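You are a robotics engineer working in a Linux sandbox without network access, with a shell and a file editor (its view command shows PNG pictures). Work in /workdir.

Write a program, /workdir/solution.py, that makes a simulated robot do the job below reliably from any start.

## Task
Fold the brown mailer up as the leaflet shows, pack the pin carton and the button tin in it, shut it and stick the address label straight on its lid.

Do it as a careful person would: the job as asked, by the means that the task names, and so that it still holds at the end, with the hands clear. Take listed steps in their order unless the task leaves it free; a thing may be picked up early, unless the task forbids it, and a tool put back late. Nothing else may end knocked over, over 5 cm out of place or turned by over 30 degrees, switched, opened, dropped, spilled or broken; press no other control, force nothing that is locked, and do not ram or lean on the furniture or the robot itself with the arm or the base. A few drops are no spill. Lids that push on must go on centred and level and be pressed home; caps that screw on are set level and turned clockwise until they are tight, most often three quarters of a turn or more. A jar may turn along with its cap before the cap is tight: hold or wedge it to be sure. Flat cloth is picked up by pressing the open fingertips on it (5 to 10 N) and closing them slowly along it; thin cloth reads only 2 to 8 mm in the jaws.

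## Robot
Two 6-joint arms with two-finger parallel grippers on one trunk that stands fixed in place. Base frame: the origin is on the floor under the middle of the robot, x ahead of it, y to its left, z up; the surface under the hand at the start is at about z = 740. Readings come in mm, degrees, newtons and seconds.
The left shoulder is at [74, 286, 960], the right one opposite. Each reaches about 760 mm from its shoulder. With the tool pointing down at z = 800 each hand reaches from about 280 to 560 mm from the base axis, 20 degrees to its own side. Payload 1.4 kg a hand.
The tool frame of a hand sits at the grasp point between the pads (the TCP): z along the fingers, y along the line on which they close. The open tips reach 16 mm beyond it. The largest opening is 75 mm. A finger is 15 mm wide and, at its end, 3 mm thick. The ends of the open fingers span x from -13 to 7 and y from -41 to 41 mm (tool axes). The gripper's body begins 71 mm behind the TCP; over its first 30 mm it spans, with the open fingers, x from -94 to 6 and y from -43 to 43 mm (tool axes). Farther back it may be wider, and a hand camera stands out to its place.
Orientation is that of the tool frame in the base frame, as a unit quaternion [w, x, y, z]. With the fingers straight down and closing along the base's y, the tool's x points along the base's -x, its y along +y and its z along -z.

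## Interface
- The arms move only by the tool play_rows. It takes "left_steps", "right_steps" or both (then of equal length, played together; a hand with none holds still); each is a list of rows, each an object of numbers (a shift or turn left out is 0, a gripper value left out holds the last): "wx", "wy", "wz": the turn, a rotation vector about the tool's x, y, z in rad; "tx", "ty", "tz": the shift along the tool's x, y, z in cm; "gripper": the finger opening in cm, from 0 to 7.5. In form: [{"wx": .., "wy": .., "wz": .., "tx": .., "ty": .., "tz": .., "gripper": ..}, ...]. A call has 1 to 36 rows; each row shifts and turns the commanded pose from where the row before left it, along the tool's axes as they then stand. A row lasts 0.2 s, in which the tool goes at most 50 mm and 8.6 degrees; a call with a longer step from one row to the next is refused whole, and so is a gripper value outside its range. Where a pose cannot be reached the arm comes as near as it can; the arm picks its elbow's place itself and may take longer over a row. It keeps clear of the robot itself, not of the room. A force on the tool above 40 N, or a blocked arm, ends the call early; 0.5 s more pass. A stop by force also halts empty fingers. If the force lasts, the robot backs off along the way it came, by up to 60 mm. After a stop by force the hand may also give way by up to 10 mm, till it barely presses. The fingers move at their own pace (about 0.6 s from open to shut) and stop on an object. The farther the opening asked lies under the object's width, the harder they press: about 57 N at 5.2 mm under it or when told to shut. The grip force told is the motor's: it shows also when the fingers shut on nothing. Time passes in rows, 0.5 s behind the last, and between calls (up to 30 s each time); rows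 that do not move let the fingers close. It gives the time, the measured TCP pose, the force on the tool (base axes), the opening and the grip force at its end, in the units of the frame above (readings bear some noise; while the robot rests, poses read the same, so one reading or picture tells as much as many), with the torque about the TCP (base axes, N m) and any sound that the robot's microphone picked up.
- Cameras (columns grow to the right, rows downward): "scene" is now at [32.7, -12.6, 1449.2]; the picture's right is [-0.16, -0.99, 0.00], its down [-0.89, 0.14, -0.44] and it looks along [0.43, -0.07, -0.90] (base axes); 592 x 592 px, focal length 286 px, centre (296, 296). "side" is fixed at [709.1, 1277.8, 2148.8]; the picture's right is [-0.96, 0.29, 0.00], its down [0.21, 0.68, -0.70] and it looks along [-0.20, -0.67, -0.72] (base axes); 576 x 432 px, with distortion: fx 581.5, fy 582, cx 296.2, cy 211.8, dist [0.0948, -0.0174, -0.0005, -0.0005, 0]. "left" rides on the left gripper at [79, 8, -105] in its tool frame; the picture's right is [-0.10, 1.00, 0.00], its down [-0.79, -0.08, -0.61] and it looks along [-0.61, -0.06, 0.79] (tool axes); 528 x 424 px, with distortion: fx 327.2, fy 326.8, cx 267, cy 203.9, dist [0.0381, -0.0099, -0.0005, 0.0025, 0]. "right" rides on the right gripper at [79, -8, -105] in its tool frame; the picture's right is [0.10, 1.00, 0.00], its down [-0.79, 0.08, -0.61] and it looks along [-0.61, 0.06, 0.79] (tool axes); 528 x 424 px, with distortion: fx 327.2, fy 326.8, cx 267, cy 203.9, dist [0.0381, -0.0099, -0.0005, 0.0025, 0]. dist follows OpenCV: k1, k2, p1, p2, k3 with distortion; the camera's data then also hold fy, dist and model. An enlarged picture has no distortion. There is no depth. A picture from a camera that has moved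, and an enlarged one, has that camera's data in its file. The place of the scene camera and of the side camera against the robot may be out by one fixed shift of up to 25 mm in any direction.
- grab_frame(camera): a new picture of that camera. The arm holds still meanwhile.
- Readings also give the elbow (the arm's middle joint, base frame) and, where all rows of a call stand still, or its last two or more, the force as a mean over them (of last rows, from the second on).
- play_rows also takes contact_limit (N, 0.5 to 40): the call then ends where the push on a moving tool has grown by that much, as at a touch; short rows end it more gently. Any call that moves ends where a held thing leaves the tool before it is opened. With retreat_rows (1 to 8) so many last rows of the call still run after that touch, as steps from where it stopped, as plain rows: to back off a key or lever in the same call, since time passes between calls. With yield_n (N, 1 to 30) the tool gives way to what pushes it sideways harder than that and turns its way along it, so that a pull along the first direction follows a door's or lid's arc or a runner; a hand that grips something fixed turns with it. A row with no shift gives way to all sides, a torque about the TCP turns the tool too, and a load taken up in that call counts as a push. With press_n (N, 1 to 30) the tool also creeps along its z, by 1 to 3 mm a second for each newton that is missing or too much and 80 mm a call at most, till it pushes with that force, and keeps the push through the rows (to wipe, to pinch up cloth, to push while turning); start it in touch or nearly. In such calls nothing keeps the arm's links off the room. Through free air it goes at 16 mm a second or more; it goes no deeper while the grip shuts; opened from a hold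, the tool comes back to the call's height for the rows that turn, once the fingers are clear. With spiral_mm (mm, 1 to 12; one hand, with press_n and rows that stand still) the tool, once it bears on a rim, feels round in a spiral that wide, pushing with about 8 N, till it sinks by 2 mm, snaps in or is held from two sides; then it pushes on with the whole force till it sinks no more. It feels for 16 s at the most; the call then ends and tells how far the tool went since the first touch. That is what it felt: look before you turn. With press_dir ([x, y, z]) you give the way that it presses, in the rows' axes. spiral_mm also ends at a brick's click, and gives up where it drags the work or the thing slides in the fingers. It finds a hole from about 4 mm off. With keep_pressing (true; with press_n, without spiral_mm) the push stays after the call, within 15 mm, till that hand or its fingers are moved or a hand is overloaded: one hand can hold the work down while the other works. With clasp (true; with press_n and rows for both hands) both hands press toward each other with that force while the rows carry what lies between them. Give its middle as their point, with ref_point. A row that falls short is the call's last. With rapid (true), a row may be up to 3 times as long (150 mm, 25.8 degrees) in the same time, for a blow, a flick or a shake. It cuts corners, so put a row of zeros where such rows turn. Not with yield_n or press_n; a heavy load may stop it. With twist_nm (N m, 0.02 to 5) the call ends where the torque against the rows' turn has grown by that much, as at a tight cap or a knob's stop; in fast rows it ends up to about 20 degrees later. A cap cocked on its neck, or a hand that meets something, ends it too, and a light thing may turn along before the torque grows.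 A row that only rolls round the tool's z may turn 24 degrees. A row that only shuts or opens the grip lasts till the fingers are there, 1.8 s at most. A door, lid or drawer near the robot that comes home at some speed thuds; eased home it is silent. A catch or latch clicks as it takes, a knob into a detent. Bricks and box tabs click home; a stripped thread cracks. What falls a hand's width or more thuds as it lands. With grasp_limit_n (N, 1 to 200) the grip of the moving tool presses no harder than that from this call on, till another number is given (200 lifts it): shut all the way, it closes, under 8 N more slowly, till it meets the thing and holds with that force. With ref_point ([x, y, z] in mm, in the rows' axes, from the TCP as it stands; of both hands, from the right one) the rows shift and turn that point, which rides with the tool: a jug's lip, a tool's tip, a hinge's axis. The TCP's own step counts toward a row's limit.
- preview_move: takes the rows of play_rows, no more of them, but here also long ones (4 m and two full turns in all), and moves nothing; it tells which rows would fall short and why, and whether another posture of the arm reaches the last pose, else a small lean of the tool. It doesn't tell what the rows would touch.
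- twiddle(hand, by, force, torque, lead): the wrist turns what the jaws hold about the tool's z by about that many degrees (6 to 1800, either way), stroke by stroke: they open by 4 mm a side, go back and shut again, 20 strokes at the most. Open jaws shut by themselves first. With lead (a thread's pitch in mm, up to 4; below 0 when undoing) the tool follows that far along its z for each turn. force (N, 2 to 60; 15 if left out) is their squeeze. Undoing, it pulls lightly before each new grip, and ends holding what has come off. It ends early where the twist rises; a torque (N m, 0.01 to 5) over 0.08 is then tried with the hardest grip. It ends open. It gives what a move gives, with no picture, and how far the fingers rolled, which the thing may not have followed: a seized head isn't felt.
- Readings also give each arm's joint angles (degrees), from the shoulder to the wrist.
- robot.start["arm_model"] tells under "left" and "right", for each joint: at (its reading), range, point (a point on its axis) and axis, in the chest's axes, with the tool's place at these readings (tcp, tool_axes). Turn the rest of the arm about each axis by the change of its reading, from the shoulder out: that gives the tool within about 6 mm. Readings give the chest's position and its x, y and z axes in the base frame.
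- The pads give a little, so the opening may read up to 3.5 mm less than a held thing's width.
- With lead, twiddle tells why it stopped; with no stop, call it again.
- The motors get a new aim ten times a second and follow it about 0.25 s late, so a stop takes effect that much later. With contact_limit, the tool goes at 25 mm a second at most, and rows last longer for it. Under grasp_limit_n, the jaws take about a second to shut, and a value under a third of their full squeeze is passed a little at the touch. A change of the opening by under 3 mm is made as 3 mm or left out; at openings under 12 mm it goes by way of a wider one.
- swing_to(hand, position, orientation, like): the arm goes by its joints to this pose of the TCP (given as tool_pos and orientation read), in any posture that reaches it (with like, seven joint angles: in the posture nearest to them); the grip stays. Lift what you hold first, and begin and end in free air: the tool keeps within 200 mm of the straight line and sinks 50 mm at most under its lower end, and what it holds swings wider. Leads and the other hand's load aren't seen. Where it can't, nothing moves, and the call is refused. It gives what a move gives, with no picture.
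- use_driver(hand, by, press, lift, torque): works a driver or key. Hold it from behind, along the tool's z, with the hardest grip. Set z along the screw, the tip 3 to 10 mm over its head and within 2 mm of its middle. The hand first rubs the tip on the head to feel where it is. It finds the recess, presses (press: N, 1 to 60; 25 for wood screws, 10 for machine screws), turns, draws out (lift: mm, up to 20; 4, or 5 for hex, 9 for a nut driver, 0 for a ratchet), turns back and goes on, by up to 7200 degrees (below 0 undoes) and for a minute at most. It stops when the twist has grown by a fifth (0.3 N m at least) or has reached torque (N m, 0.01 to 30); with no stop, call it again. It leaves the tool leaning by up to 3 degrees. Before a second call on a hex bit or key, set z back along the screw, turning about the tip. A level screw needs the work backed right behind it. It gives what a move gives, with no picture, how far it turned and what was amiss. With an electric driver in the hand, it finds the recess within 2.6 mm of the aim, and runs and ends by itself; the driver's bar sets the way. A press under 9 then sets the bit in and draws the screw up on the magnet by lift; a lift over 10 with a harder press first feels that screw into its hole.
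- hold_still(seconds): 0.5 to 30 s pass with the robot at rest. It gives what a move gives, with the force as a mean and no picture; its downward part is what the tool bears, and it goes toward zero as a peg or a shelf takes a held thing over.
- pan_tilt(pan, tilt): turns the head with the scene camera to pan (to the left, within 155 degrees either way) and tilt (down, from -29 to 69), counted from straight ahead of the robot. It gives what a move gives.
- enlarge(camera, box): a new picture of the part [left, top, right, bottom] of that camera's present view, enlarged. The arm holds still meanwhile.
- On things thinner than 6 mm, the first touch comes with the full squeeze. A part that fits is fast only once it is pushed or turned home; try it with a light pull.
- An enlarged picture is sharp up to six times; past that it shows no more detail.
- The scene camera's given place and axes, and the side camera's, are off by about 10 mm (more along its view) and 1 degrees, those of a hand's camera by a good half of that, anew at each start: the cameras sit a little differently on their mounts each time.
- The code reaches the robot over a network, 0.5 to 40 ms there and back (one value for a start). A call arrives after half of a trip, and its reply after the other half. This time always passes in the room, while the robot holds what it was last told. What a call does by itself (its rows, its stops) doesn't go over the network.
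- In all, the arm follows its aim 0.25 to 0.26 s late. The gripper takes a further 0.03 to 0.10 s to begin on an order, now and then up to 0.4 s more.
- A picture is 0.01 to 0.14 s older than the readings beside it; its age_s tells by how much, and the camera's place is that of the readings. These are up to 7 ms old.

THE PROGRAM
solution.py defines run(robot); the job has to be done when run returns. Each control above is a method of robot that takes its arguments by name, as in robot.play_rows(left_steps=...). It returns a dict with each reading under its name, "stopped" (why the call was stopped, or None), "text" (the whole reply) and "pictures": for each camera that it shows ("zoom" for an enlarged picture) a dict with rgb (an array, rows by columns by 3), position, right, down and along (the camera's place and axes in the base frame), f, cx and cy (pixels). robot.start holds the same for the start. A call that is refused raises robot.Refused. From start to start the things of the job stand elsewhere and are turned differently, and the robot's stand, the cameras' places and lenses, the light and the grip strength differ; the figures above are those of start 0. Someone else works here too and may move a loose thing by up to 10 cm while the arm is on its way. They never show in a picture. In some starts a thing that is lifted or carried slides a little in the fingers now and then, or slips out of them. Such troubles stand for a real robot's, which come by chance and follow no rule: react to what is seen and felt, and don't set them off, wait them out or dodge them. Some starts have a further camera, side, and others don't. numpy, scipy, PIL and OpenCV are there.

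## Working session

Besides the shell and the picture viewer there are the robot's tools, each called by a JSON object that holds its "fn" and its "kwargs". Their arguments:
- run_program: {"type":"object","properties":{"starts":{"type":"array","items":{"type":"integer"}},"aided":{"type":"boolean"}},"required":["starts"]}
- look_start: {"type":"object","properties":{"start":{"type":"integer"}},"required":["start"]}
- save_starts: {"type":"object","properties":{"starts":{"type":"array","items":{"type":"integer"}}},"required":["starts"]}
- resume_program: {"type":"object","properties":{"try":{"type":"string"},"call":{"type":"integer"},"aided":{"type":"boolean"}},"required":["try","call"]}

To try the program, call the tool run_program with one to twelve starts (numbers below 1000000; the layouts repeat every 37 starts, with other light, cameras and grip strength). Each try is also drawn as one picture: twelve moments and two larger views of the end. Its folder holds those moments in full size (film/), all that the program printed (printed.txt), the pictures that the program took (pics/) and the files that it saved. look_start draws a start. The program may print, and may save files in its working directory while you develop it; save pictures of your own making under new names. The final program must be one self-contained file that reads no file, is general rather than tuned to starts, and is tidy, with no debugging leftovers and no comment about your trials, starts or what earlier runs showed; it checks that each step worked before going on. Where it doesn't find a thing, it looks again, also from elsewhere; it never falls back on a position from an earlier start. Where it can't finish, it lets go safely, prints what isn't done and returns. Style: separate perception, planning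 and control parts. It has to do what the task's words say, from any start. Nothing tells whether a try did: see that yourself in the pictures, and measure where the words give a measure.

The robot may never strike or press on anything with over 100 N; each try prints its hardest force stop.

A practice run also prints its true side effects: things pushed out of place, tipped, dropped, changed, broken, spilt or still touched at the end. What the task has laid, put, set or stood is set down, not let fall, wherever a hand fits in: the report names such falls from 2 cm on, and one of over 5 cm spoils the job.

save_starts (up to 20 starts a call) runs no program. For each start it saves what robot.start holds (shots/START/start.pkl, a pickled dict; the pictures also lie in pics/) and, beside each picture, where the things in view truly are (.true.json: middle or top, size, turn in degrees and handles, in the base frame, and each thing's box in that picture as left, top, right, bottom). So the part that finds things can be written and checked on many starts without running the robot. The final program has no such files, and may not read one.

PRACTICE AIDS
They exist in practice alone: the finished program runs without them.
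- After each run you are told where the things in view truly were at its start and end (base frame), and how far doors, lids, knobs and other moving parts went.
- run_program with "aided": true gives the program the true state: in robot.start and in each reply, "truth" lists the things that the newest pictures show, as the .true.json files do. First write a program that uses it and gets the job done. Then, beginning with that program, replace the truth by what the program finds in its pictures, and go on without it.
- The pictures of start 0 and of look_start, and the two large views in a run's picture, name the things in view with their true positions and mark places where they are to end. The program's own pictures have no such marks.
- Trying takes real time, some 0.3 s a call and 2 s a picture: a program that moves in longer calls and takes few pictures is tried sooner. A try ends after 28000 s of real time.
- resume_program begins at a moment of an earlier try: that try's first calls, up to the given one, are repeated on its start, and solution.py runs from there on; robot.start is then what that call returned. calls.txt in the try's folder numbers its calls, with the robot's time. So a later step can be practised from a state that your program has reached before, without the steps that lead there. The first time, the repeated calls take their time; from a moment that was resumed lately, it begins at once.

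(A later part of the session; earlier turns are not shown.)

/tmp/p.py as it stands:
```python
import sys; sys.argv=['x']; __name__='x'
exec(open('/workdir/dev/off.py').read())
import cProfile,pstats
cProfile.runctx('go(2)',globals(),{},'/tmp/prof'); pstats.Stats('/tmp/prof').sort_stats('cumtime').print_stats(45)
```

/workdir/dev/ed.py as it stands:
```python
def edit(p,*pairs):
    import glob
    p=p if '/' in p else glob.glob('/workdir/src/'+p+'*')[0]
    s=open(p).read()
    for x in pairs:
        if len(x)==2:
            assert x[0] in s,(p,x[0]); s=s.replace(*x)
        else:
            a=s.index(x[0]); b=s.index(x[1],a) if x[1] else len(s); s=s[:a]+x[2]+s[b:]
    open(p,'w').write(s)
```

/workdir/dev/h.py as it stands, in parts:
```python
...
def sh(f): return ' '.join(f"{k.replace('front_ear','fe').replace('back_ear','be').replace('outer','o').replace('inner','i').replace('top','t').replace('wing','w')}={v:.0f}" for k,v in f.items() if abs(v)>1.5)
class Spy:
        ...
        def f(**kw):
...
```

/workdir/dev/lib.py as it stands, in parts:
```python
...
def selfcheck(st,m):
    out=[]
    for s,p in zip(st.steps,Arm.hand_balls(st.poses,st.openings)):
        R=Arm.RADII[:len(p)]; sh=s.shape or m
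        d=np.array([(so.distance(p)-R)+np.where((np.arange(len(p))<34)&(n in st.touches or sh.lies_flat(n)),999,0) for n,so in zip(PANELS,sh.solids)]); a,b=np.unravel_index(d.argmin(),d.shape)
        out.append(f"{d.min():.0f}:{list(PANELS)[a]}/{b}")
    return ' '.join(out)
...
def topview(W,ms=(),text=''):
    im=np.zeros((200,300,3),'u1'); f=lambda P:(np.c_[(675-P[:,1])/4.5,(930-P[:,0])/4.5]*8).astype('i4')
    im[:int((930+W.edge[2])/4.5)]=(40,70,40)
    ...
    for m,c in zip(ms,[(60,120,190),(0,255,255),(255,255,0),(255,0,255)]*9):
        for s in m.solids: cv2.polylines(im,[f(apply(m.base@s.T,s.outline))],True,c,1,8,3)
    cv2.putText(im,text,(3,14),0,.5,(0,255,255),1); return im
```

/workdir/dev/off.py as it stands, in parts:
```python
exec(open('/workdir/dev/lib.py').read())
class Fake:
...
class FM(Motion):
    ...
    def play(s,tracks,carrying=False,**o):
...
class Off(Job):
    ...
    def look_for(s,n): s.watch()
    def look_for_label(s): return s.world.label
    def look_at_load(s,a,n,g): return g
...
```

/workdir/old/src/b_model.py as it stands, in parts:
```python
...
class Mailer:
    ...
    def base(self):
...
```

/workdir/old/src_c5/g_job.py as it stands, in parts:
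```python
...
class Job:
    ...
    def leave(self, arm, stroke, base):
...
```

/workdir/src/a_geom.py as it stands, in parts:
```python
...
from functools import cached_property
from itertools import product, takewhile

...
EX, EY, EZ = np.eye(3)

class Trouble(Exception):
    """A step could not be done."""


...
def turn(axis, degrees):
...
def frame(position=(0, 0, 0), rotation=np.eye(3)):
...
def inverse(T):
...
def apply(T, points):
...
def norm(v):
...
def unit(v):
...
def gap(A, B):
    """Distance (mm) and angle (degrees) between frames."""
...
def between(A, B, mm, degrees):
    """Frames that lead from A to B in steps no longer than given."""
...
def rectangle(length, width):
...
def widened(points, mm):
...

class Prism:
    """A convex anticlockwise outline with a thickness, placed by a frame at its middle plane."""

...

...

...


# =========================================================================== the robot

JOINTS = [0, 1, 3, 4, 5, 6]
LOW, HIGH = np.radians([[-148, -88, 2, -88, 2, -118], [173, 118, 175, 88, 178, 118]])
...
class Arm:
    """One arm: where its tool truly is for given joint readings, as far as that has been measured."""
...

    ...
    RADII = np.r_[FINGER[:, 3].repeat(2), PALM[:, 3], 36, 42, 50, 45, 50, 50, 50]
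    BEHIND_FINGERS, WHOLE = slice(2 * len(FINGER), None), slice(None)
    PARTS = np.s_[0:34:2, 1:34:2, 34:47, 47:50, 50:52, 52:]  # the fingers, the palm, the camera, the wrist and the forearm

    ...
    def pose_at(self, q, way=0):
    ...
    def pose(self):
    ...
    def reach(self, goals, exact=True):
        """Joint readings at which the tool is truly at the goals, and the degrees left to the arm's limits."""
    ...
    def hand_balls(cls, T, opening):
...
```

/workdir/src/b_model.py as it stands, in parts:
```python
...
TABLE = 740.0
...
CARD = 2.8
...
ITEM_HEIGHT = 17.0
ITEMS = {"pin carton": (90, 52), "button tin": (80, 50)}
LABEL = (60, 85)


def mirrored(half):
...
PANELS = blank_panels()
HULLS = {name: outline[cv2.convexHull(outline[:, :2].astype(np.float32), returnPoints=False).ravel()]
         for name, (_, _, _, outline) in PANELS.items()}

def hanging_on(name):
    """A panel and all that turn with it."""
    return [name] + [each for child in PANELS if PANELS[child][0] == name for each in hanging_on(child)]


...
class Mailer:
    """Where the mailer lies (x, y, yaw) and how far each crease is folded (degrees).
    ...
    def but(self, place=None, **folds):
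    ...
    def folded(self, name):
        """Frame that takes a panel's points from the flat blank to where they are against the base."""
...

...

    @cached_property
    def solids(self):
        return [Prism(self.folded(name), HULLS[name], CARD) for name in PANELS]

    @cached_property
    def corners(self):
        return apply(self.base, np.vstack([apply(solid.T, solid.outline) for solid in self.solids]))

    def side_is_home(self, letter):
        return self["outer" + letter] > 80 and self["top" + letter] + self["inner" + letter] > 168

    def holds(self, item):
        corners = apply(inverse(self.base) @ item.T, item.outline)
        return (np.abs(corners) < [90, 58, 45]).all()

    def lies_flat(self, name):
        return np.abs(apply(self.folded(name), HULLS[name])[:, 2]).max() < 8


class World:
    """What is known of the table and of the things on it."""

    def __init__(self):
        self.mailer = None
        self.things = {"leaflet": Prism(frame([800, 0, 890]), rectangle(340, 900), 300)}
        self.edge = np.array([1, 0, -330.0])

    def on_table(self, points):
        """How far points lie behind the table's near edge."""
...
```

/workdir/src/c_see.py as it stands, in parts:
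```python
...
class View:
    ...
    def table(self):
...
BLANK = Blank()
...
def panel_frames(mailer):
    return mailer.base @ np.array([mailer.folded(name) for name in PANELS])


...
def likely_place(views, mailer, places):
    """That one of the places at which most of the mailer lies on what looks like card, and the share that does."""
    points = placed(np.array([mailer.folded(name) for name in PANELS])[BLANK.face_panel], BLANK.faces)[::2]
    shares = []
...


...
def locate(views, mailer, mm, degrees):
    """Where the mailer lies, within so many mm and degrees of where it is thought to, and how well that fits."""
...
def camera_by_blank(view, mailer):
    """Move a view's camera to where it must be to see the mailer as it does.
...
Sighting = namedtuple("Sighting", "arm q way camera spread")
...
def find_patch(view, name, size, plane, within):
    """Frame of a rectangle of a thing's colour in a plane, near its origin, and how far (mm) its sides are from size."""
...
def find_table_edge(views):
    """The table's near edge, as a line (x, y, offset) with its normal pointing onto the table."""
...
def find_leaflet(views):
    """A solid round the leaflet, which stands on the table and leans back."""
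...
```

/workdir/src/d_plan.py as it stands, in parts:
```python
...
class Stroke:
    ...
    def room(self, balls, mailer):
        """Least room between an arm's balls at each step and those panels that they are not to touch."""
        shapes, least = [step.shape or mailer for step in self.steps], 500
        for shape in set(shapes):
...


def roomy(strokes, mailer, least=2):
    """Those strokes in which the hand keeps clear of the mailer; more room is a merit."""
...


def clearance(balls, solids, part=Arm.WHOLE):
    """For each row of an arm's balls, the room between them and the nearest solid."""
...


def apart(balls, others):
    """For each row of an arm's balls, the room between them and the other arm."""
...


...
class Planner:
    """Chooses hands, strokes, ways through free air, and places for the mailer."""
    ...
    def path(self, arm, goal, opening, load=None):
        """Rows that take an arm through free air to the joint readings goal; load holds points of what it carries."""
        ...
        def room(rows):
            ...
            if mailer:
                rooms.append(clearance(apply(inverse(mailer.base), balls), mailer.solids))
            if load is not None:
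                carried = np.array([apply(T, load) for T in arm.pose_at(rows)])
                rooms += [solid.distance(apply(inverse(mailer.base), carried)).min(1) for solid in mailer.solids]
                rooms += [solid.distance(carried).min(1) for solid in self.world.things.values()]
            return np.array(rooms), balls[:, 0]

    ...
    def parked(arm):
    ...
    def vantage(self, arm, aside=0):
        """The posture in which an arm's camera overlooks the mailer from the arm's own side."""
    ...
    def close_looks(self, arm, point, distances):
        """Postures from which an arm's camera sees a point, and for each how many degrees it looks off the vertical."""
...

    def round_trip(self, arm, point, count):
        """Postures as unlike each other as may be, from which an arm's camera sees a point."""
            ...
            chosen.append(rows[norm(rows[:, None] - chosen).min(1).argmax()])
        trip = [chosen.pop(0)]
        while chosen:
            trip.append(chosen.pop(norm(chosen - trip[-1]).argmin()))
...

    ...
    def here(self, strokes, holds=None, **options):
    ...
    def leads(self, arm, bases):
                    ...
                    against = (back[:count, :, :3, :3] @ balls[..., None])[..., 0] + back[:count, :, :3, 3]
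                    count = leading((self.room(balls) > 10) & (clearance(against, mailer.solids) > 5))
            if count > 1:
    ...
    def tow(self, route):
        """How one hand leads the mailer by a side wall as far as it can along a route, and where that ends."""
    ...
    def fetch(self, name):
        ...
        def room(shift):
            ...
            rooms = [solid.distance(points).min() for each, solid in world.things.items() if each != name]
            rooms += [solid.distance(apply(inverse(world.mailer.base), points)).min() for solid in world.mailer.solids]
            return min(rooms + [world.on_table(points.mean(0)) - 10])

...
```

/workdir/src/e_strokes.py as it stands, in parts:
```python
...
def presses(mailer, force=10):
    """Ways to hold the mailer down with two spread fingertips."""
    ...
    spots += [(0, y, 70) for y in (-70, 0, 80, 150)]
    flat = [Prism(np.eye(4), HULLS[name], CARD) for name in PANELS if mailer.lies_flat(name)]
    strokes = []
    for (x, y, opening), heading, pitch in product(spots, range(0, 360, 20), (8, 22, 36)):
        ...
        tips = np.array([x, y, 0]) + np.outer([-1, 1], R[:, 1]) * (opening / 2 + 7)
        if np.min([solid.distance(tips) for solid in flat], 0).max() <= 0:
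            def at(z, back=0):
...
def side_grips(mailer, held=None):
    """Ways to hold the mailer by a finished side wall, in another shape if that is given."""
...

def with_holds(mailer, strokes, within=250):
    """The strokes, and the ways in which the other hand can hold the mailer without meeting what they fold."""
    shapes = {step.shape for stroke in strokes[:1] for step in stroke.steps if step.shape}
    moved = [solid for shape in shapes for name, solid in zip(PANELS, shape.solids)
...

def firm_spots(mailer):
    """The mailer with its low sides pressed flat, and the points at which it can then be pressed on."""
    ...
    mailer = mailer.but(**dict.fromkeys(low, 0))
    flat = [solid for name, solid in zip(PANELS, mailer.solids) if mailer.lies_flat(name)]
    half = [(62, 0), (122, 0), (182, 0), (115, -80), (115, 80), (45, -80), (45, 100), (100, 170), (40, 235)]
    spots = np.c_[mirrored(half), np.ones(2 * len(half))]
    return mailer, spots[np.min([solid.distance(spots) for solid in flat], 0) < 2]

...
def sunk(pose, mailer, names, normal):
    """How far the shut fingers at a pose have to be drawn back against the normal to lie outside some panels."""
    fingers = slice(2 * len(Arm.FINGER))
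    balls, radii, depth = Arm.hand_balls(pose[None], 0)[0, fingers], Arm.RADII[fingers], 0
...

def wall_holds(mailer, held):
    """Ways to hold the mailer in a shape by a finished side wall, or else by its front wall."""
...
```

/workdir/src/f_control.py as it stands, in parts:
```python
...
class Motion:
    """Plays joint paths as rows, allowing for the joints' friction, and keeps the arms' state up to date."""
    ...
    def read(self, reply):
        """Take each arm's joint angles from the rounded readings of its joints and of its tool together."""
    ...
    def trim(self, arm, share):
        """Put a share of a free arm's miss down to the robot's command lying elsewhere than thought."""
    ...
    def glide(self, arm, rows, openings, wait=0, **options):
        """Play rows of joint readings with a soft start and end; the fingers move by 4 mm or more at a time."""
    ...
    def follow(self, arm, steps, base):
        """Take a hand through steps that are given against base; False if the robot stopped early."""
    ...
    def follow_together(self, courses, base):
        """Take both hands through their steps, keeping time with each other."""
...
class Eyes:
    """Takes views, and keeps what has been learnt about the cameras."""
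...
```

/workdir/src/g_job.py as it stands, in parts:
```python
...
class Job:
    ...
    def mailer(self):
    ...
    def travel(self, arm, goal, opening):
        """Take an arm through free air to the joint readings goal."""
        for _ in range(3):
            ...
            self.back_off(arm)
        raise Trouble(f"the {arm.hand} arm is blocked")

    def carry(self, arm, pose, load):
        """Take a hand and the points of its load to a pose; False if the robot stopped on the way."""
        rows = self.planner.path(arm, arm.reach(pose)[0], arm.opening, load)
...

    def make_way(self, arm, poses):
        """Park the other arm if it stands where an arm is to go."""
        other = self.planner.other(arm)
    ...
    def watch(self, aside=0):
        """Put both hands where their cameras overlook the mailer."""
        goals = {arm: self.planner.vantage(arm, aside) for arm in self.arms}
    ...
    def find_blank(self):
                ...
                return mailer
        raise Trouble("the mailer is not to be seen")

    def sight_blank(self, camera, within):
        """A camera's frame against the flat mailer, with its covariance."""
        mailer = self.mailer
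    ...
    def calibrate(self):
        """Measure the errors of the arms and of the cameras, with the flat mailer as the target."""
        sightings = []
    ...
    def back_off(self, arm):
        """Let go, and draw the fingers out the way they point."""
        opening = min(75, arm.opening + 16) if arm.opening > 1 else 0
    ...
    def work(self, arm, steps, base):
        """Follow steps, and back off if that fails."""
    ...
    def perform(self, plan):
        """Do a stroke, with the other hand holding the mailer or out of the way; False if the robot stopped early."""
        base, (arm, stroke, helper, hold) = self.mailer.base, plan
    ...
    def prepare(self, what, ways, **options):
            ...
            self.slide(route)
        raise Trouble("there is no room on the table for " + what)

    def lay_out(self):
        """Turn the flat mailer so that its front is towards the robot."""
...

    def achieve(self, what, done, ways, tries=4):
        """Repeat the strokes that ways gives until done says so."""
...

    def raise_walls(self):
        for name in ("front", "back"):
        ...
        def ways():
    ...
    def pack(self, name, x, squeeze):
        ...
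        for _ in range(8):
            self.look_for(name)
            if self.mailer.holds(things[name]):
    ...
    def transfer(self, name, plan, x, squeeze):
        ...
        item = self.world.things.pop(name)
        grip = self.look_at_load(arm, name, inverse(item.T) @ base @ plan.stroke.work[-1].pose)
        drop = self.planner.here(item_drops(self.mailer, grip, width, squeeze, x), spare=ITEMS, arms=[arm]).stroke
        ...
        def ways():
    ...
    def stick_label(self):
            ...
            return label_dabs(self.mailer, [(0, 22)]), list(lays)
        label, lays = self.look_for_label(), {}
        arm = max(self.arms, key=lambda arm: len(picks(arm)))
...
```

```bash
cd /workdir && export OMP_NUM_THREADS=1 && cat > /tmp/e.py <<'E'
exec(open('/workdir/dev/ed.py').read())
edit('a',('class Prism:','\n\n# =========================================================================== the robot','''def bounds(outline):
    """Planes of the sides of a convex anticlockwise outline, and last its own plane."""
    normals = np.cross(unit(np.roll(outline, -1, 0) - outline), EZ)
    return np.vstack([np.c_[normals, -(normals * outline).sum(1)], [0, 0, 1, 0]])


def outside(planes, thickness, points):
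    """How far points lie outside one or several slabs with such bounds."""
    flat = np.reshape(points, (-1, 3))
    values = (planes.reshape(-1, 4) @ np.c_[flat, np.ones(len(flat))].T).reshape(planes.shape[:-1] + np.shape(points)[:-1])
    beside, above = values[:-1].max(0), abs(values[-1]) - thickness / 2
    return np.hypot(np.maximum(beside, 0), np.maximum(above, 0)) + np.minimum(np.maximum(beside, above), 0)


class Prism:
    """A convex anticlockwise outline with a thickness, placed by a frame at its middle plane."""

    def __init__(self, T, outline, thickness):
        self.T, self.outline, self.thickness = T, outline, thickness
        self.planes = bounds(outline) @ inverse(T)

    def at(self, T):
        return Prism(T, self.outline, self.thickness)

    def distance(self, points):
        return outside(self.planes, self.thickness, points)
'''))
edit('b',('''

def hanging_on''','''BOUNDS = np.stack([np.pad(bounds(hull), ((12 - len(hull), 0), (0, 0)), "edge") for hull in HULLS.values()], 1)


def among(names):
    """For each panel, whether it is one of the names."""
    return np.array([name in names for name in PANELS])


def hanging_on'''),('''    @cached_property
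    def solids''','    def side_is_home','''    @cached_property
    def frames(self):
        return np.array([self.folded(name) for name in PANELS])

    @cached_property
    def planes(self):
        return np.einsum("kpi,pij->kpj", BOUNDS, np.linalg.inv(self.frames))

    @cached_property
    def corners(self):
        return apply(self.base, np.vstack([apply(self.folded(name), hull) for name, hull in HULLS.items()]))

    @cached_property
    def flat(self):
        """For each panel, whether it lies on the table."""
        return np.array([abs(hull @ T[2, :3] + T[2, 3]).max() < 8 for T, hull in zip(self.frames, HULLS.values())])

    def distances(self, points):
        """For each panel, how far points that are given against the base lie from it."""
        return outside(self.planes, CARD, points)

    def distance(self, points):
        return self.distances(apply(inverse(self.base), points)).min(0)

'''),('''
    def lies_flat(self, name):
        return np.abs(apply(self.folded(name), HULLS[name])[:, 2]).max() < 8
''',''))
edit('d',('''        shapes, least = [step''','def roomy','''        shapes, least, touched = [step.shape or mailer for step in self.steps], 500, among(self.touches)
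        for shape in set(shapes):
            room = shape.distances(balls[[each is shape for each in shapes]]) - Arm.RADII[:balls.shape[1]]
            room[touched | shape.flat, :, Arm.FINGERS] = least
            least = min(least, room.min())
        return least


'''),('def clearance','def apart','''def clearance(balls, solids):
    """For each row of an arm's balls, the room between them and the nearest solid."""
    return np.min([(solid.distance(balls) - Arm.RADII).min(1) for solid in solids], 0)


'''),
('clearance(apply(inverse(mailer.base), balls), mailer.solids)','clearance(balls, [mailer])'),
('''                rooms += [solid.distance(apply(inverse(mailer.base), carried)).min(1) for solid in mailer.solids]
                rooms += [solid.distance(carried).min(1) for solid in self.world.things.values()]''','''                rooms += [solid.distance(carried).min(1) for solid in (mailer, *self.world.things.values())]'''),
('(clearance(against, mailer.solids) > 5)','((mailer.distances(against) - Arm.RADII).min((0, 2)) > 5)'),
('''            rooms += [solid.distance(apply(inverse(world.mailer.base), points)).min() for solid in world.mailer.solids]
            return min(rooms + [world.on_table(points.mean(0)) - 10])''','''            return min(rooms + [world.mailer.distance(points).min(), world.on_table(points.mean(0)) - 10])'''))
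edit('a',('BEHIND_FINGERS, WHOLE = slice(2 * len(FINGER), None), slice(None)','FINGERS, BEHIND_FINGERS, WHOLE = slice(2 * len(FINGER)), slice(2 * len(FINGER), None), slice(None)'))
edit('e',('''    flat = [Prism(np.eye(4), HULLS[name], CARD) for name in PANELS if mailer.lies_flat(name)]
    strokes = []''','''    blank, strokes = Mailer(mailer.place), []'''),
('np.min([solid.distance(tips) for solid in flat], 0).max() <= 0','blank.distances(tips)[mailer.flat].min(0).max() <= 0'),
('    shapes = {step.shape for stroke in strokes[:1]','def firm_spots','''    def room(step, shape):
        balls, moved = Arm.hand_balls(step.pose[None], step.opening)[0], gap(shape.frames, mailer.frames)[1] > 0.01
        return np.min(shape.distances(balls)[moved] - Arm.RADII[:len(balls)], initial=500)

    shapes = {step.shape for stroke in strokes[:1] for step in stroke.steps if step.shape}
    holds = side_grips(mailer) + presses(mailer, 15)
    return strokes, [hold for hold in holds if all(room(hold.work[-1], shape) > 8 for shape in shapes)]


'''),('def with_holds(mailer, strokes, within=250)','def with_holds(mailer, strokes)'),
('''    flat = [solid for name, solid in zip(PANELS, mailer.solids) if mailer.lies_flat(name)]
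''',''),('np.min([solid.distance(spots) for solid in flat], 0) < 2','mailer.distances(spots)[mailer.flat].min(0) < 2'),
('    fingers = slice(2 * len(Arm.FINGER))','def wall_holds','''    balls, radii, panels = Arm.hand_balls(pose[None], 0)[0, Arm.FINGERS], Arm.RADII[Arm.FINGERS], among(names)
    sides = mailer.planes[:-1, panels]
    under = (sides[..., :3] @ balls.T + sides[..., 3:]).max(0) < radii
    return np.max((balls - mailer.frames[panels, None, :3, 3]) @ normal + radii + CARD / 2, where=under, initial=0)


'''))
edit('c',('mailer.base @ np.array([mailer.folded(name) for name in PANELS])','mailer.base @ mailer.frames'),('np.array([mailer.folded(name) for name in PANELS])[BLANK','mailer.frames[BLANK'))
edit('/workdir/dev/lib.py',("for s in m.solids: cv2.polylines(im,[f(apply(m.base@s.T,s.outline))]","for n in PANELS: cv2.polylines(im,[f(apply(m.base@m.folded(n),HULLS[n]))]"),
("d=np.array([(so.distance(p)-R)+np.where((np.arange(len(p))<34)&(n in st.touches or sh.lies_flat(n)),999,0) for n,so in zip(PANELS,sh.solids)])","d=sh.distances(p)-R; d[among(st.touches)|sh.flat,:34]=999"))
E
python3 /tmp/e.py; sed -i 's/print_stats(45)/print_stats(28)/' /tmp/p.py; python3 /tmp/p.py | cut -c1-150
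```

```text
2  :(410,140,-120) W:rr(410,140,-60)ll E:(410,160,-80)rrll S:lll(550,0,-80)rl(390,220,-100)r P:ll Wi:l(410,60,-90)rrll T:rrll L:rl sim 1257 cpu 32
Sun Jan  3 10:57:51 2027    /tmp/prof

         19209255 function calls (18962233 primitive calls) in 33.357 seconds

   Ordered by: cumulative time
   List reduced from 647 to 28 due to restriction <28>

   ncalls  tottime  percall  cumtime  percall filename:lineno(function)
        1    0.000    0.000   33.389   33.389 {built-in method builtins.exec}
        1    0.000    0.000   33.389   33.389 <string>:1(<module>)
        1    0.000    0.000   33.388   33.388 <string>:25(go)
       13    0.034    0.003   28.925    2.225 /workdir/src/g_job.py:166(achieve)
       23    0.004    0.000   25.715    1.118 /workdir/src/g_job.py:145(prepare)
        1    0.000    0.000   12.109   12.109 /workdir/src/g_job.py:175(raise_walls)
        3    0.005    0.002    7.801    2.600 /workdir/src/g_job.py:182(<lambda>)
        3    0.306    0.102    7.796    2.599 /workdir/src/e_strokes.py:186(wall_pushes)
    91891    4.522    0.000    7.398    0.000 /workdir/src/a_geom.py:145(outside)
        7    0.013    0.002    7.361    1.052 /workdir/src/d_plan.py:277(route)
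        1    0.000    0.000    7.201    7.201 /workdir/src/g_job.py:184(turn_ears)
    72974    0.067    0.000    6.716    0.000 /workdir/src/b_model.py:127(distances)
       83    0.027    0.000    5.967    0.072 /workdir/src/d_plan.py:35(roomy)
      104    0.009    0.000    5.685    0.055 /workdir/src/d_plan.py:201(choose)
     9144    0.658    0.000    5.679    0.001 /workdir/src/d_plan.py:25(room)
        7    0.083    0.012    4.719    0.674 /workdir/src/e_strokes.py:242(pushes)
        1    0.000    0.000    4.581    4.581 <string>:28(<lambda>)
        2    0.000    0.000    4.581    2.290 /workdir/src/g_job.py:189(close_side)
        5    0.000    0.000    4.396    0.879 /workdir/src/g_job.py:187(<lambda>)
    13264    0.330    0.000    4.085    0.000 /workdir/src/a_geom.py:303(reach)
        7    1.885    0.269    3.866    0.552 /workdir/src/d_plan.py:241(slides)
    44928    1.079    0.000    3.335    0.000 /workdir/src/e_strokes.py:219(sunk)
        1    0.000    0.000    3.283    3.283 /workdir/src/g_job.py:237(shut_lid)
     4557    0.079    0.000    3.081    0.001 /workdir/src/d_plan.py:46(clearance)
     2456    0.031    0.000    3.052    0.001 /workdir/src/d_plan.py:190(try_stroke)
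        5    0.018    0.004    2.997    0.599 /workdir/src/e_strokes.py:264(ear_pushes)
     1456    0.022    0.000    2.980    0.002 /workdir/src/d_plan.py:212(fitting)
    13268    1.317    0.000    2.972    0.000 /workdir/src/a_geom.py:225(joint_angles)
```

```bash
cd /workdir && export OMP_NUM_THREADS=1 && timeout 570 python3 dev/off.py > /tmp/off.txt 2>&1; sort -n /tmp/off.txt | sed 's/Trouble(//; s/there is no room on the table for/NOROOM/' | cut -c1-260
```

```text
                                                                                                                                                          ~~~~~~^^^^^^^^^^^^^^^^^^^^
                             ~^^
           ^^^^^^^^^^^^^^^^^^^^^^^^^^^^^^^^^^^^^^^^^^^^^^^^^^^^^^^^^^^^^^^^^^^^^^^^^^^^^^^^^^^^^^^^^^^^^^^^^^^
    drop = self.planner.here(item_drops(self.mailer, grip, width, squeeze, x), spare=ITEMS, arms=[arm]).stroke
    for n,f in (('',j.lay_out),('W',j.raise_walls),('E',j.turn_ears),('S',lambda:[j.close_side(c) for c in 'LR']),('P',lambda:[j.pack('button tin',34,12),j.pack('pin carton',-32,6)]),
    j.out.append(' '+n+':'); f()
    self.transfer(name, plan, x, squeeze)
    ~~~~~~~~~~~~~^^^^^^^^^^^^^^^^^^^^^^^^
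  File "/workdir/dev/off.py", line 28, in <lambda>
  File "/workdir/dev/off.py", line 30, in go
  File "/workdir/src/g_job.py", line 210, in pack
  File "/workdir/src/g_job.py", line 225, in transfer
0  :(390,-160,-60) W:lllr E:rrll S:(430,0,-90)llrr P:rl Wi:rrll T:llrl L:rl sim 1177 cpu 17
AttributeError: 'NoneType' object has no attribute 'stroke'
Traceback (most recent call last):
1  :(370,0,-70) W:lll(450,20,-90)l E:(390,40,-90)rrll S:llrr P:ll Wi:rrll T: FAIL 'the mailer cannot be slid') sim 910 cpu 22
2  :(410,140,-120) W:rr(410,140,-60)ll E:(410,160,-80)rrll S:lll(550,0,-80)rl(390,220,-100)r P:ll Wi:l(410,60,-90)rrll T:rrll L:rl sim 1257 cpu 23
3  :(390,-40,-110) W:rrr(450,-40,-90)r E:rrll S:llrr P:ll Wi:rrll T:llrr L:rl sim 1146 cpu 19
4  :(390,-20,-70) W:lll(450,0,-90)l E:rrll S:llrr P:lll Wi:rrll T:llll L:rl sim 1171 cpu 19
5  :(390,-20,-70) W:ll(370,0,-90)l(450,0,-90)r E:rrll S:lll(430,40,-90)rr P:lll Wi:rrll T:rlll L:rl sim 1215 cpu 25
6  :(370,80,-110) W:rrrl E:rrll S:lll(410,40,-90)rr P:ll Wi:rrll T:rlll L:rl sim 1133 cpu 16
7  :(390,80,-110) W:rr(470,120,-110)rl E:rr(470,80,-90)ll S:lll(450,160,-100)rr P:lll FAIL AttributeError("'NoneType' object has no attribute 'stroke'") sim 745 cpu 17
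8  :(355,-40,-60) W:lll(450,-20,-90)r E:rrll S:llrr P:lll Wi:rrll T:lllr L: FAIL 'NOROOM sticking the label on') sim 1067 cpu 104
9  :(330,80,-80) W:ll(390,80,-90)l(350,80,-80)l(390,20,-110)l E:rrll S:lll(370,20,-90)rr P:ll Wi:rrll T: FAIL 'the mailer cannot be slid') sim 996 cpu 33
10  :(390,-40,-110) W:rrrl E:rrll S:lll(430,0,-90)rr P:ll Wi:rrll T:llrl L: FAIL 'the mailer cannot be slid') sim 1039 cpu 16
11  :(390,40,-70) W:ll(370,0,-90)l(430,40,-100)l E:(430,40,-110)rrll S:lll(410,60,-90)rr P:ll Wi:rrll T:rrll L:rl sim 1245 cpu 26
12  :(330,60,-80) W:llll(430,40,-90)r E:(390,80,-90)rrll S:llrr P:ll Wi:rrll T: FAIL 'the mailer cannot be slid') sim 953 cpu 21
13  :(350,120,-110) W:rr(290,60,-90)l(370,60,-110)l E:(330,40,-110)r(330,40,-100)rll S:ll(290,-220,-90)r FAIL 'the mailer cannot be slid') sim 677 cpu 28
14  :(395,-75,-130)(390,-60,-110) W:rr(370,0,-90)r(430,-20,-80)l E:rrll S:llrr P:ll Wi:l(430,0,-90)rrll T:llrl L:rl sim 1234 cpu 26
15  :(330,80,-80) W:lll(410,60,-70)ll E:rrll S:(430,60,-90)lll(450,120,-70)rr P:ll Wi:l(430,0,-90)rrll T:llrl L:rl sim 1282 cpu 22
16  :(330,80,-80) W:lll(370,80,-100)r(450,20,-90)r E:rrll S:llrr P:lll Wi:rrll T:rlll L:rl sim 1259 cpu 23
17  :(390,60,-110) W:rr(350,20,-90)l(410,20,-110)l E:rrll S:lll(370,100,-90)rr P:lll Wi:rrll T: FAIL 'the mailer cannot be slid') sim 958 cpu 23
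18  :(330,-20,-70) W:ll(370,20,-90)r(450,0,-90)l E:rrll S:llrr P:ll Wi:rrll T:llll L:rl sim 1183 cpu 22
19  :(390,20,-70) W:lllr E:rrll S:(430,20,-90)lll(450,100,-80)rr P:ll Wi:l(430,0,-90)rrll T:llrl L:ll sim 1209 cpu 16
20  :(390,60,-110) W:rr(410,120,-100)r(450,60,-90)l E:(450,80,-80)rrll S:lll(430,120,-90)rr P:ll Wi:rrll T:rlll L:r FAIL 'no free way for the right arm') sim 1174 cpu 25
21  :(390,40,-110) W:rrr(450,0,-90)l E:(410,0,-90)rrll S:llrr P:ll Wi:rrll T:llll L:rl sim 1171 cpu 21
22  :(390,40,-110) W:rr(330,80,-90)r(450,60,-90)l E:rrll S:lll(410,120,-90)rr P:ll Wi:rrll T:rlll L:rl sim 1203 cpu 26
23  :(390,20,-110) W:rr(370,0,-90)l(450,20,-90)l E:rrll S:llrr P:ll Wi:rrll T:rlll L:rl sim 1169 cpu 24
24  :(390,-40,-110) W:rrrl E:rrll S:lll(430,0,-90)rr P:ll Wi:rrll T:llrl L:rl sim 1143 cpu 14
25  :(450,60,-60) W:ll(370,0,-90)l(430,20,-100)r E:(350,20,-100)rrll S:lll(370,0,-90)rr P:ll Wi:rrll T: FAIL 'the mailer cannot be slid') sim 941 cpu 25
26  :(370,140,-110) W:rr(310,60,-90)l(370,60,-110)l E:rrll S:lll(325,-20,-98)(330,-80,-80)rr P:l FAIL 'no free way for the left arm') sim 722 cpu 25
27  :(330,-100,0) W:rr(330,-20,-90)l(410,-20,-70)r E:rrll S:(370,-20,-90)lll(370,40,-90)rr P:lll Wi:rrll T: FAIL 'the mailer cannot be slid') sim 996 cpu 30
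28  : W:rrr(410,0,-80)ll E:rrll S:llrr P:lll Wi:rrll T:llll L:rl sim 1153 cpu 18
29  :(430,100,-60) W:llll E:(510,20,-90)r(510,20,-80)rll S:llrl(530,60,-80)r P:ll Wi:l(470,20,-90)rrll T:rlll L:ll sim 1239 cpu 20
30  :(390,-20,-110) W:rr(370,0,-90)l(430,0,-80)l E:rrll S:llrr P:lll Wi:l(430,0,-90)rrll T:llrl L:rl sim 1204 cpu 27
31  :(470,-20,-50) W:ll(490,-20,-70)ll E:(490,40,-90)rrll S:lll(490,-20,-70)rl(550,-20,-70)r P:lrl Wi:l(430,0,-90)rrll T:llrl L:ll sim 1273 cpu 23
32  :(390,20,-70) W:lllr E:rrll S:(430,20,-90)lll(450,60,-80)rr P:ll Wi:l(430,0,-90)rrll T:llrl L:rl sim 1205 cpu 18
33  : FAIL 'no free way for the right arm') sim 46 cpu 1
34  :(330,-60,-100) W:rrrr(430,-60,-90)r E:rrll S:llrl(430,0,-90)r P:ll Wi:rrll T:llrl L:rl sim 1226 cpu 21
35  :(410,40,-60) W:ll(410,40,-80)ll E:rrll S:llrr P:ll Wi:rrll T:lrll L:rl sim 1134 cpu 21
36  :(390,20,-70) W:lllr E:rrll S:(430,20,-90)lll(430,80,-80)rr P:ll Wi:rrll T:llll L:rl sim 1185 cpu 18
```

```bash
cd /workdir && ls runs/098_start2 runs/098_start2/pics | head -30; ls runs/098_start2/pics | wc -l; du -sh runs/098_start2/* ; df -h . | tail -1; cat exp/p1.py; head -5 runs/098_start2/calls.txt; grep -c enlarge runs/098_start2/calls.txt; free -g | head -2
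```

```text
runs/098_start2:
cal.pkl
calls.txt
film
film.png
pics
printed.txt
solution.py
survey.pkl

runs/098_start2/pics:
000_left.json
000_left.png
000_right.json
000_right.png
000_scene.json
000_scene.png
000_side.json
000_side.png
004_zoom.json
004_zoom.png
005_zoom.json
005_zoom.png
006_zoom.json
006_zoom.png
010_zoom.json
010_zoom.png
012_zoom.json
012_zoom.png
015_zoom.json
84
8.2M	runs/098_start2/cal.pkl
4.0K	runs/098_start2/calls.txt
2.3M	runs/098_start2/film
1000K	runs/098_start2/film.png
14M	runs/098_start2/pics
4.0K	runs/098_start2/printed.txt
108K	runs/098_start2/solution.py
3.8M	runs/098_start2/survey.pkl
/dev/vda        252G  2.5G   79G   4% /
JOB=DevJob
def main(j,spy):
    j.watch()
    for h in HANDS: j.eyes.view(h)
    j.world.mailer=j.find_blank(); print(j.mailer.place)
    S=j.calibrate(); print(len(S),j.mailer.place,spy.mailer().place,spy.t)
    for a in j.arms: print(np.degrees(a.offsets),a.mount_error[3:],a.shift)
    dump('cal',S=[(s.arm.hand,*s[1:]) for s in S],place=j.mailer.place)
    for a in j.arms: j.park(a)
    for c in j.eyes.fixed:
        T,sp=j.sight_blank(c,60); print(c,sp is not None,np.round(gap(j.mailer.base@T,j.eyes.fixed[c]),1))
        if sp is not None: j.eyes.fixed[c]=j.mailer.base@T
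        VTAG[0]=c; j.eyes.view(c,rectangle(700,1400)+[500,0,740]); VTAG[0]=''
    for a in j.arms:
        VTAG[0]='park'; j.eyes.view(a.hand)
    j.watch()
    for a in j.arms:
        VTAG[0]='watch'; j.eyes.view(a.hand)
    for n,a in (('pin carton',0),('button tin',0),('address label',1)):
        if n in spy.tr:
            a=j.arms[a]; c=np.array(spy.tr[n]['centre']); R,sl=j.planner.outlooks(a,c,(260,320)); j.travel(a,R[sl.argmin()],75); VTAG[0]=n; j.eyes.view(a.hand,widened(c[None],110))
    dump('survey',tr=spy.tr,place=j.mailer.place)
1 3.8 s play_rows
2 8.0 s play_rows
3 8.0 s enlarge
4 8.1 s enlarge
5 8.2 s enlarge
38
               total        used        free      shared  buff/cache   available
Mem:               3           0           3           0           0           3
```

```bash
cd /workdir && cp -r src old/src_c9 && cat > src/g_hands.py <<'E'


# =========================================================================== control: working with the hands

class Hands:
    """Carries plans out."""

    def __init__(self, motion, planner):
        self.motion, self.planner, self.world, self.arms = motion, planner, planner.world, motion.arms

    def travel(self, arm, goal, opening=75):
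        """Take an arm through free air to the joint readings goal."""
        for _ in range(3):
            if np.abs(goal - arm.aim).max() < 1e-3:
                return
            narrow = min(opening, arm.opening)
            rows = self.planner.path(arm, goal, narrow)
            if self.motion.glide(arm, np.vstack([rows, goal]), [narrow] * len(rows) + [opening]):
                return self.motion.trim(arm, 0.7)
            self.back_off(arm)
        raise Trouble(f"the {arm.hand} arm is blocked")

    def carry(self, arm, pose, load):
        """Take a hand and the points of its load to a pose; False if the robot stopped on the way."""
        rows = self.planner.path(arm, arm.reach(pose)[0], arm.opening, load)
        return self.motion.glide(arm, rows, 0, carrying=True)

    def park(self, arm):
        self.travel(arm, self.planner.parked(arm))

    def make_way(self, arm, poses):
        """Park the other arm if it stands where an arm is to go."""
        other = self.planner.other(arm)
        if apart(arm.balls(arm.reach(poses)[0], 75), other.standing).min() < 50:
            self.park(other)

    def go(self, arm, goal):
        self.make_way(arm, arm.pose_at(goal))
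        self.travel(arm, goal)

    def back_off(self, arm):
        """Let go, and draw the fingers out the way they point."""
        opening = min(75, arm.opening + 16) if arm.opening > 1 else 0
        for _ in range(3):
            out = frame(15 * EZ) @ arm.aimed @ frame(-65 * EZ)
            self.motion.play({arm: [(arm.aim, opening)] * 3}, grasp_limit_n=200)
            if self.motion.glide(arm, arm.reach(between(arm.aimed, out, 12, 6))[0], opening):
                return

    def work(self, arm, steps):
        """Follow steps that are given against the mailer's base, and back off if that fails."""
        done = self.motion.follow(arm, steps, self.world.mailer.base)
        if not done:
            self.back_off(arm)
        return done

    def approach(self, arm, stroke):
        base = self.world.mailer.base
        self.travel(arm, arm.reach(base @ stroke.poses[0])[0], stroke.openings[0])

    def begin(self, arm, stroke):
        self.approach(arm, stroke)
        return self.work(arm, stroke.work[1:])

    def perform(self, plan):
        """Do a stroke, with the other hand holding the mailer or out of the way; False if the robot stopped early."""
        world, (arm, stroke, helper, hold) = self.world, plan
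        self.make_way(helper or arm, world.mailer.base @ (hold or stroke).poses)
        if hold:
            if not self.begin(helper, hold):
                return False
            world.mailer = hold.work[-1].shape or world.mailer
        done = self.begin(arm, stroke) and self.work(arm, stroke.leave)
        if done:
            world.mailer = stroke.leave[-1].shape or world.mailer
        if hold:
            self.make_way(helper, world.mailer.base @ hold.poses)
            self.work(helper, hold.leave)
        world.mailer = world.mailer.but(heel=0)
        return done

    def drag(self, strokes):
        """Slide the mailer under the fingertips of both hands."""
        base = self.world.mailer.base
        self.make_way(self.arms[0], base @ strokes[self.arms[0]].poses[:3])
        pressing = list(takewhile(lambda arm: self.begin(arm, strokes[arm]), self.arms))
        done = len(pressing) == 2 and self.motion.follow_together({arm: strokes[arm].leave[:-2] for arm in pressing}, base)
        for arm in pressing:
            if done:
                self.work(arm, strokes[arm].leave[-2:])
            else:
                self.back_off(arm)
        return done


# =========================================================================== control: looking about

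class Lookout:
    """Brings the cameras to where they see something, and keeps the world up to date."""

    def __init__(self, eyes, hands):
        self.eyes, self.hands, self.planner, self.world, self.arms = eyes, hands, hands.planner, hands.world, hands.arms

    def watch(self, aside=0):
        """Put both hands where their cameras overlook the mailer."""
        goals = {arm: self.planner.vantage(arm, aside) for arm in self.arms}
        for arm in sorted(goals, key=lambda arm: -apart(arm.balls(goals[arm], 75), self.planner.other(arm).standing)[0]):
            self.hands.go(arm, goals[arm])

    def overviews(self):
        """Views of the table, first from the fixed cameras and then from the hands as they go over it."""
        for camera in self.eyes.fixed:
            yield self.eyes.view(camera, rectangle(700, 1400) + [500, 0, TABLE])
        for (x, y), arm in product(((430, 330), (430, 80), (300, 480), (560, 400)), self.arms):
            self.hands.go(arm, self.planner.looks_down(arm, np.array([x, y * arm.side, TABLE]), (400, 460))[0])
            yield self.eyes.view(arm.hand)

    def find_blank(self):
        for view in self.overviews():
            mailer, share = locate([view], Mailer([410, 40, 0]), 270, 180)
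            if share > 0.6:
                return mailer
        raise Trouble("the mailer is not to be seen")

    def sight_blank(self, camera, within):
        """A camera's frame against the flat mailer, with its covariance."""
        mailer = self.world.mailer
        view = self.eyes.view(camera, widened(mailer.corners, within) if camera in self.eyes.fixed else None)
        view.T = mailer.base @ inverse(locate([view], mailer, within, 0)[0].base) @ view.T
        spread = camera_by_blank(view, mailer)
        return inverse(mailer.base) @ view.T, spread

    def calibrate(self):
        """Measure the errors of the arms and of the cameras, with the flat mailer as the target."""
        self.watch()
        world, sightings = self.world, []
        world.mailer = self.find_blank()
        for arm in self.arms:
            self.hands.park(self.planner.other(arm))
            for count, q in enumerate(self.planner.round_trip(arm, apply(world.mailer.base, 50 * EY), 12)):
                self.hands.travel(arm, q)
                camera, spread = self.sight_blank(arm.hand, 90 if count < 4 else 45)
                if spread is not None:
                    sightings.append(Sighting(arm, arm.q, arm.way, camera, spread))
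                    if count in (0, 3):
                        world.mailer = calibrate(self.arms, sightings, world.mailer)
            self.hands.park(arm)
        world.mailer = calibrate(self.arms, sightings, world.mailer)
        for name in self.eyes.fixed:
            camera, spread = self.sight_blank(name, 60)
            self.eyes.fixed[name] = world.mailer.base @ camera

    def survey(self):
        """Find the table's edge and all that stands on it."""
        views = list(islice(self.overviews(), len(self.eyes.fixed) + 2))
        self.world.edge = find_table_edge(views)
        self.world.things["leaflet"] = find_leaflet(views) or self.world.things["leaflet"]
        self.find_label()
        for name in ITEMS:
            self.find_item(name)

    def look_closely(self, name, size, near, tolerance):
        """Frame of a thing's top from close by, or None if it is not near a point."""
        arm = min(self.arms, key=lambda arm: norm(arm.shoulder - near))
        for q in self.planner.looks_down(arm, near, (240, 290))[:2]:
            self.hands.go(arm, q)
            T, error = find_patch(self.eyes.view(arm.hand, widened(near[None], 130)), name, size, frame(near), 150)
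            if error < tolerance:
                return T
        return None

    def find(self, name, size, z, last=None, tolerance=5):
        """Frame of a thing's top, which is looked for where it was last seen and then everywhere."""
        def guesses():
            if last is not None:
                yield np.r_[last[:2, 3], z]
            for view in self.overviews():
                T, error = find_patch(view, name, size, frame([420, 0, z]), 680)
                if error < 25:
                    yield T[:3, 3]
        for near in guesses():
            T = self.look_closely(name, size, near, tolerance)
            if T is not None:
                return T
        raise Trouble(f"the {name} is not to be seen")

    def find_item(self, name):
        world, last = self.world, self.world.things.get(name)
        packed = last is not None and world.mailer.holds(last)
        top = self.find(name, ITEMS[name], TABLE + ITEM_HEIGHT / 2 + CARD * packed, last and last.T, 16 if packed else 7)
        world.things[name] = Prism(top, rectangle(*ITEMS[name]), ITEM_HEIGHT)

    def find_label(self):
        T = self.find("label", LABEL, TABLE + FEEDER_HEIGHT, self.world.label)
        self.world.label = T @ frame(rotation=turn(EZ, 180 * (T[0, 1] < 0)))
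        self.world.things["feeder"] = Prism(self.world.label @ frame([0, 28, -FEEDER_HEIGHT / 2]), rectangle(120, 143), FEEDER_HEIGHT)

    def look(self):
        """See where the mailer is and how it is folded."""
        self.watch()
        views = [self.eyes.view(camera, widened(self.world.mailer.corners, 60)) for camera in self.eyes.lenses]
        self.world.mailer = track(views, self.world.mailer)
E
cat > src/h_job.py <<'E'


# =========================================================================== control: the job

class Job:
    """Does the steps one after the other, and looks after each whether it has worked."""

    def __init__(self, robot):
        self.motion, self.world = Motion(robot), World()
        self.arms = self.motion.arms
        self.planner = Planner(self.world, self.arms)
        self.hands = Hands(self.motion, self.planner)
        self.lookout = Lookout(Eyes(robot, self.arms), self.hands)

    @property
    def mailer(self):
        return self.world.mailer

    def slide(self, route):
        """Slide the mailer along a route, as far as the hands can go."""
        plan, place = self.planner.tow(route)
        if plan:
            done = self.hands.perform(plan)
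        else:
            strokes, place = self.planner.drag(route)
            done = self.hands.drag(strokes)
        if done:
            self.world.mailer = self.mailer.but(place)
        self.lookout.look()

    def prepare(self, what, ways, **options):
        """A plan for one of the strokes that ways gives, the mailer being slid to where it can be made."""
        for _ in range(6):
            strokes, holds = ways()
            plan = self.planner.here(strokes, holds, **options)
            if plan:
                return plan
            route = self.planner.route(strokes, holds, **options)
            if route is None:
                break
            self.slide(route)
        raise Trouble("there is no room on the table for " + what)

    def achieve(self, what, done, ways, tries=4):
        """Repeat the strokes that ways gives until done says so."""
        for _ in range(tries):
            if not done():
                self.hands.perform(self.prepare(what, ways))
                self.lookout.look()
        if not done():
            raise Trouble(what + " did not work")

E
python3 - <<'E'
s=open('/workdir/src/g_job.py').read()
a=s[s.index('    def lay_out'):s.index('    def achieve')]+s[s.index('    def raise_walls'):]
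for n in ('perform','work','carry','make_way','begin'): a=a.replace(f'self.{n}(',f'self.hands.{n}(')
a=a.replace(', base)\n',')\n').replace('self.look_for(name)','self.lookout.find_item(name)')
a=a.replace('self.look_at_load(arm, name, inverse(item.T) @ base @ plan.stroke.work[-1].pose)','inverse(item.T) @ base @ plan.stroke.work[-1].pose')
a=a.replace('label, lays = self.look_for_label(), {}','self.lookout.find_label()\n        label, lays = self.world.label, {}')
open('/workdir/src/h_job.py','a').write(a)
exec(open('/workdir/dev/ed.py').read())
edit('a',('import product, takewhile','import islice, product, takewhile'))
edit('b',('LABEL = (60, 85)\n','LABEL = (60, 85)\nFEEDER_HEIGHT = 75.0\n'),('        self.mailer = None\n','        self.mailer = self.label = None\n'))
edit('d',('    def round_trip','    def round_trip','''    def looks_down(self, arm, point, distances):
        """Two unlike postures from which an arm's camera sees a point from nearly straight above."""
        rows, slants = self.close_looks(arm, point, distances)
        first = rows[(slants + 4 * norm(rows - arm.aim)).argmin()]
        return first, rows[(slants - 12 * norm(rows - first)).argmin()]

'''),('''        trip = [chosen.pop(0)]
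''','''        trip, chosen = [chosen[0]], chosen[1:] + [self.vantage(arm)]
'''))
edit('g_hands',('(240, 290))[:2]','(240, 290))'))
E
rm src/g_job.py; sed -n '/def pack/,$p' src/h_job.py
```

```text
    def pack(self, name, x, squeeze):
        width, things = ITEMS[name][1], self.world.things
        for _ in range(8):
            self.lookout.find_item(name)
            if self.mailer.holds(things[name]):
                del things[name]
                return
            self.prepare("packing", lambda: (item_drops(self.mailer, item_grip(31), width, squeeze, x), None))
            drops = item_drops(self.mailer, item_grip(31), width, squeeze, x)
            arms = [arm for arm in self.arms if self.planner.here(drops, spare=ITEMS, arms=[arm])]
            plan = self.planner.here(item_picks(self.mailer, things[name], squeeze), spare=[name], arms=arms)
            if plan:
                self.transfer(name, plan, x, squeeze)
            else:
                plan, shift = self.planner.fetch(name)
                self.hands.perform(plan)
                things[name] = things[name].at(frame(shift) @ things[name].T)
        raise Trouble(f"packing the {name} did not work")

    def transfer(self, name, plan, x, squeeze):
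        arm, width, base = plan.arm, ITEMS[name][1], self.mailer.base
        self.hands.perform(plan)
        if abs(arm.opening - width) > 6:
            self.hands.work(arm, [step._replace(opening=75) for step in plan.stroke.work[::-1]])
            return
        item = self.world.things.pop(name)
        grip = inverse(item.T) @ base @ plan.stroke.work[-1].pose
        drop = self.planner.here(item_drops(self.mailer, grip, width, squeeze, x), spare=ITEMS, arms=[arm]).stroke
        self.hands.carry(arm, base @ drop.poses[0], apply(inverse(grip), item.outline - ITEM_HEIGHT / 2 * EZ))
        self.hands.work(arm, drop.steps[1:])
        self.world.things[name] = item.at(base @ drop.work[-1].pose @ inverse(grip))

    def fold_wing(self, letter):
        def ways():
            strokes = pinch_folds(self.mailer, name, [104]) if self.mailer[name] < 45 else wing_squeezes(self.mailer, letter)
            return strokes, wall_holds(self.mailer, self.mailer)
        name = "wing" + letter
        self.achieve("folding a wing", lambda: self.mailer[name] > 88, ways)

    def shut_lid(self):
        def ways():
            if self.mailer["lid"] > 63 and self.mailer["tuck"] > 85:
                return lid_presses(self.mailer), None
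            if self.mailer["lid"] > 15:
                return tuck_ins(self.mailer)
            if self.mailer["tuck"] < 28:
                return tuck_folds(self.mailer)
            if self.mailer["tuck"] < 54:
                return top_pushes(self.mailer, "tuck", 116, 38)
            return top_pushes(self.mailer, "lid", 58, 84)
        self.achieve("shutting the lid", lambda: self.mailer["lid"] > 87, ways, 8)

    def stick_label(self):
        def picks(arm):
            plans = {grip: self.planner.here(label_picks(self.mailer, label, grip), spare=["feeder"], arms=[arm]) for grip in LABEL_GRIPS}
            return {grip: plan for grip, plan in plans.items() if plan}

        def ways():
            lays.update({lay: grip for grip in grips for lay in label_lays(self.mailer, grip)})
            return label_dabs(self.mailer, [(0, 22)]), list(lays)
        self.lookout.find_label()
        label, lays = self.world.label, {}
        arm = max(self.arms, key=lambda arm: len(picks(arm)))
        grips, presser = picks(arm), self.planner.other(arm)
        if not grips:
            raise Trouble("the label is out of reach")
        _, press, _, lay = self.prepare("sticking the label on", ways, arms=[presser])
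        self.hands.perform(picks(arm)[lays[lay]])
        base = self.mailer.base
        self.hands.make_way(arm, base @ lay.poses)
        self.hands.carry(arm, base @ lay.poses[0], TIP + [[-30, 0, LABEL_FREE], [30, 0, LABEL_FREE]])
        self.hands.work(arm, lay.work[1:])
        self.hands.begin(presser, press)
        self.hands.work(arm, lay.leave)
        self.hands.work(presser, press.leave)
        self.hands.perform(self.planner.here(label_dabs(self.mailer, list(product((-18, 18), (34, 17, 0, -17, -35))))))
```

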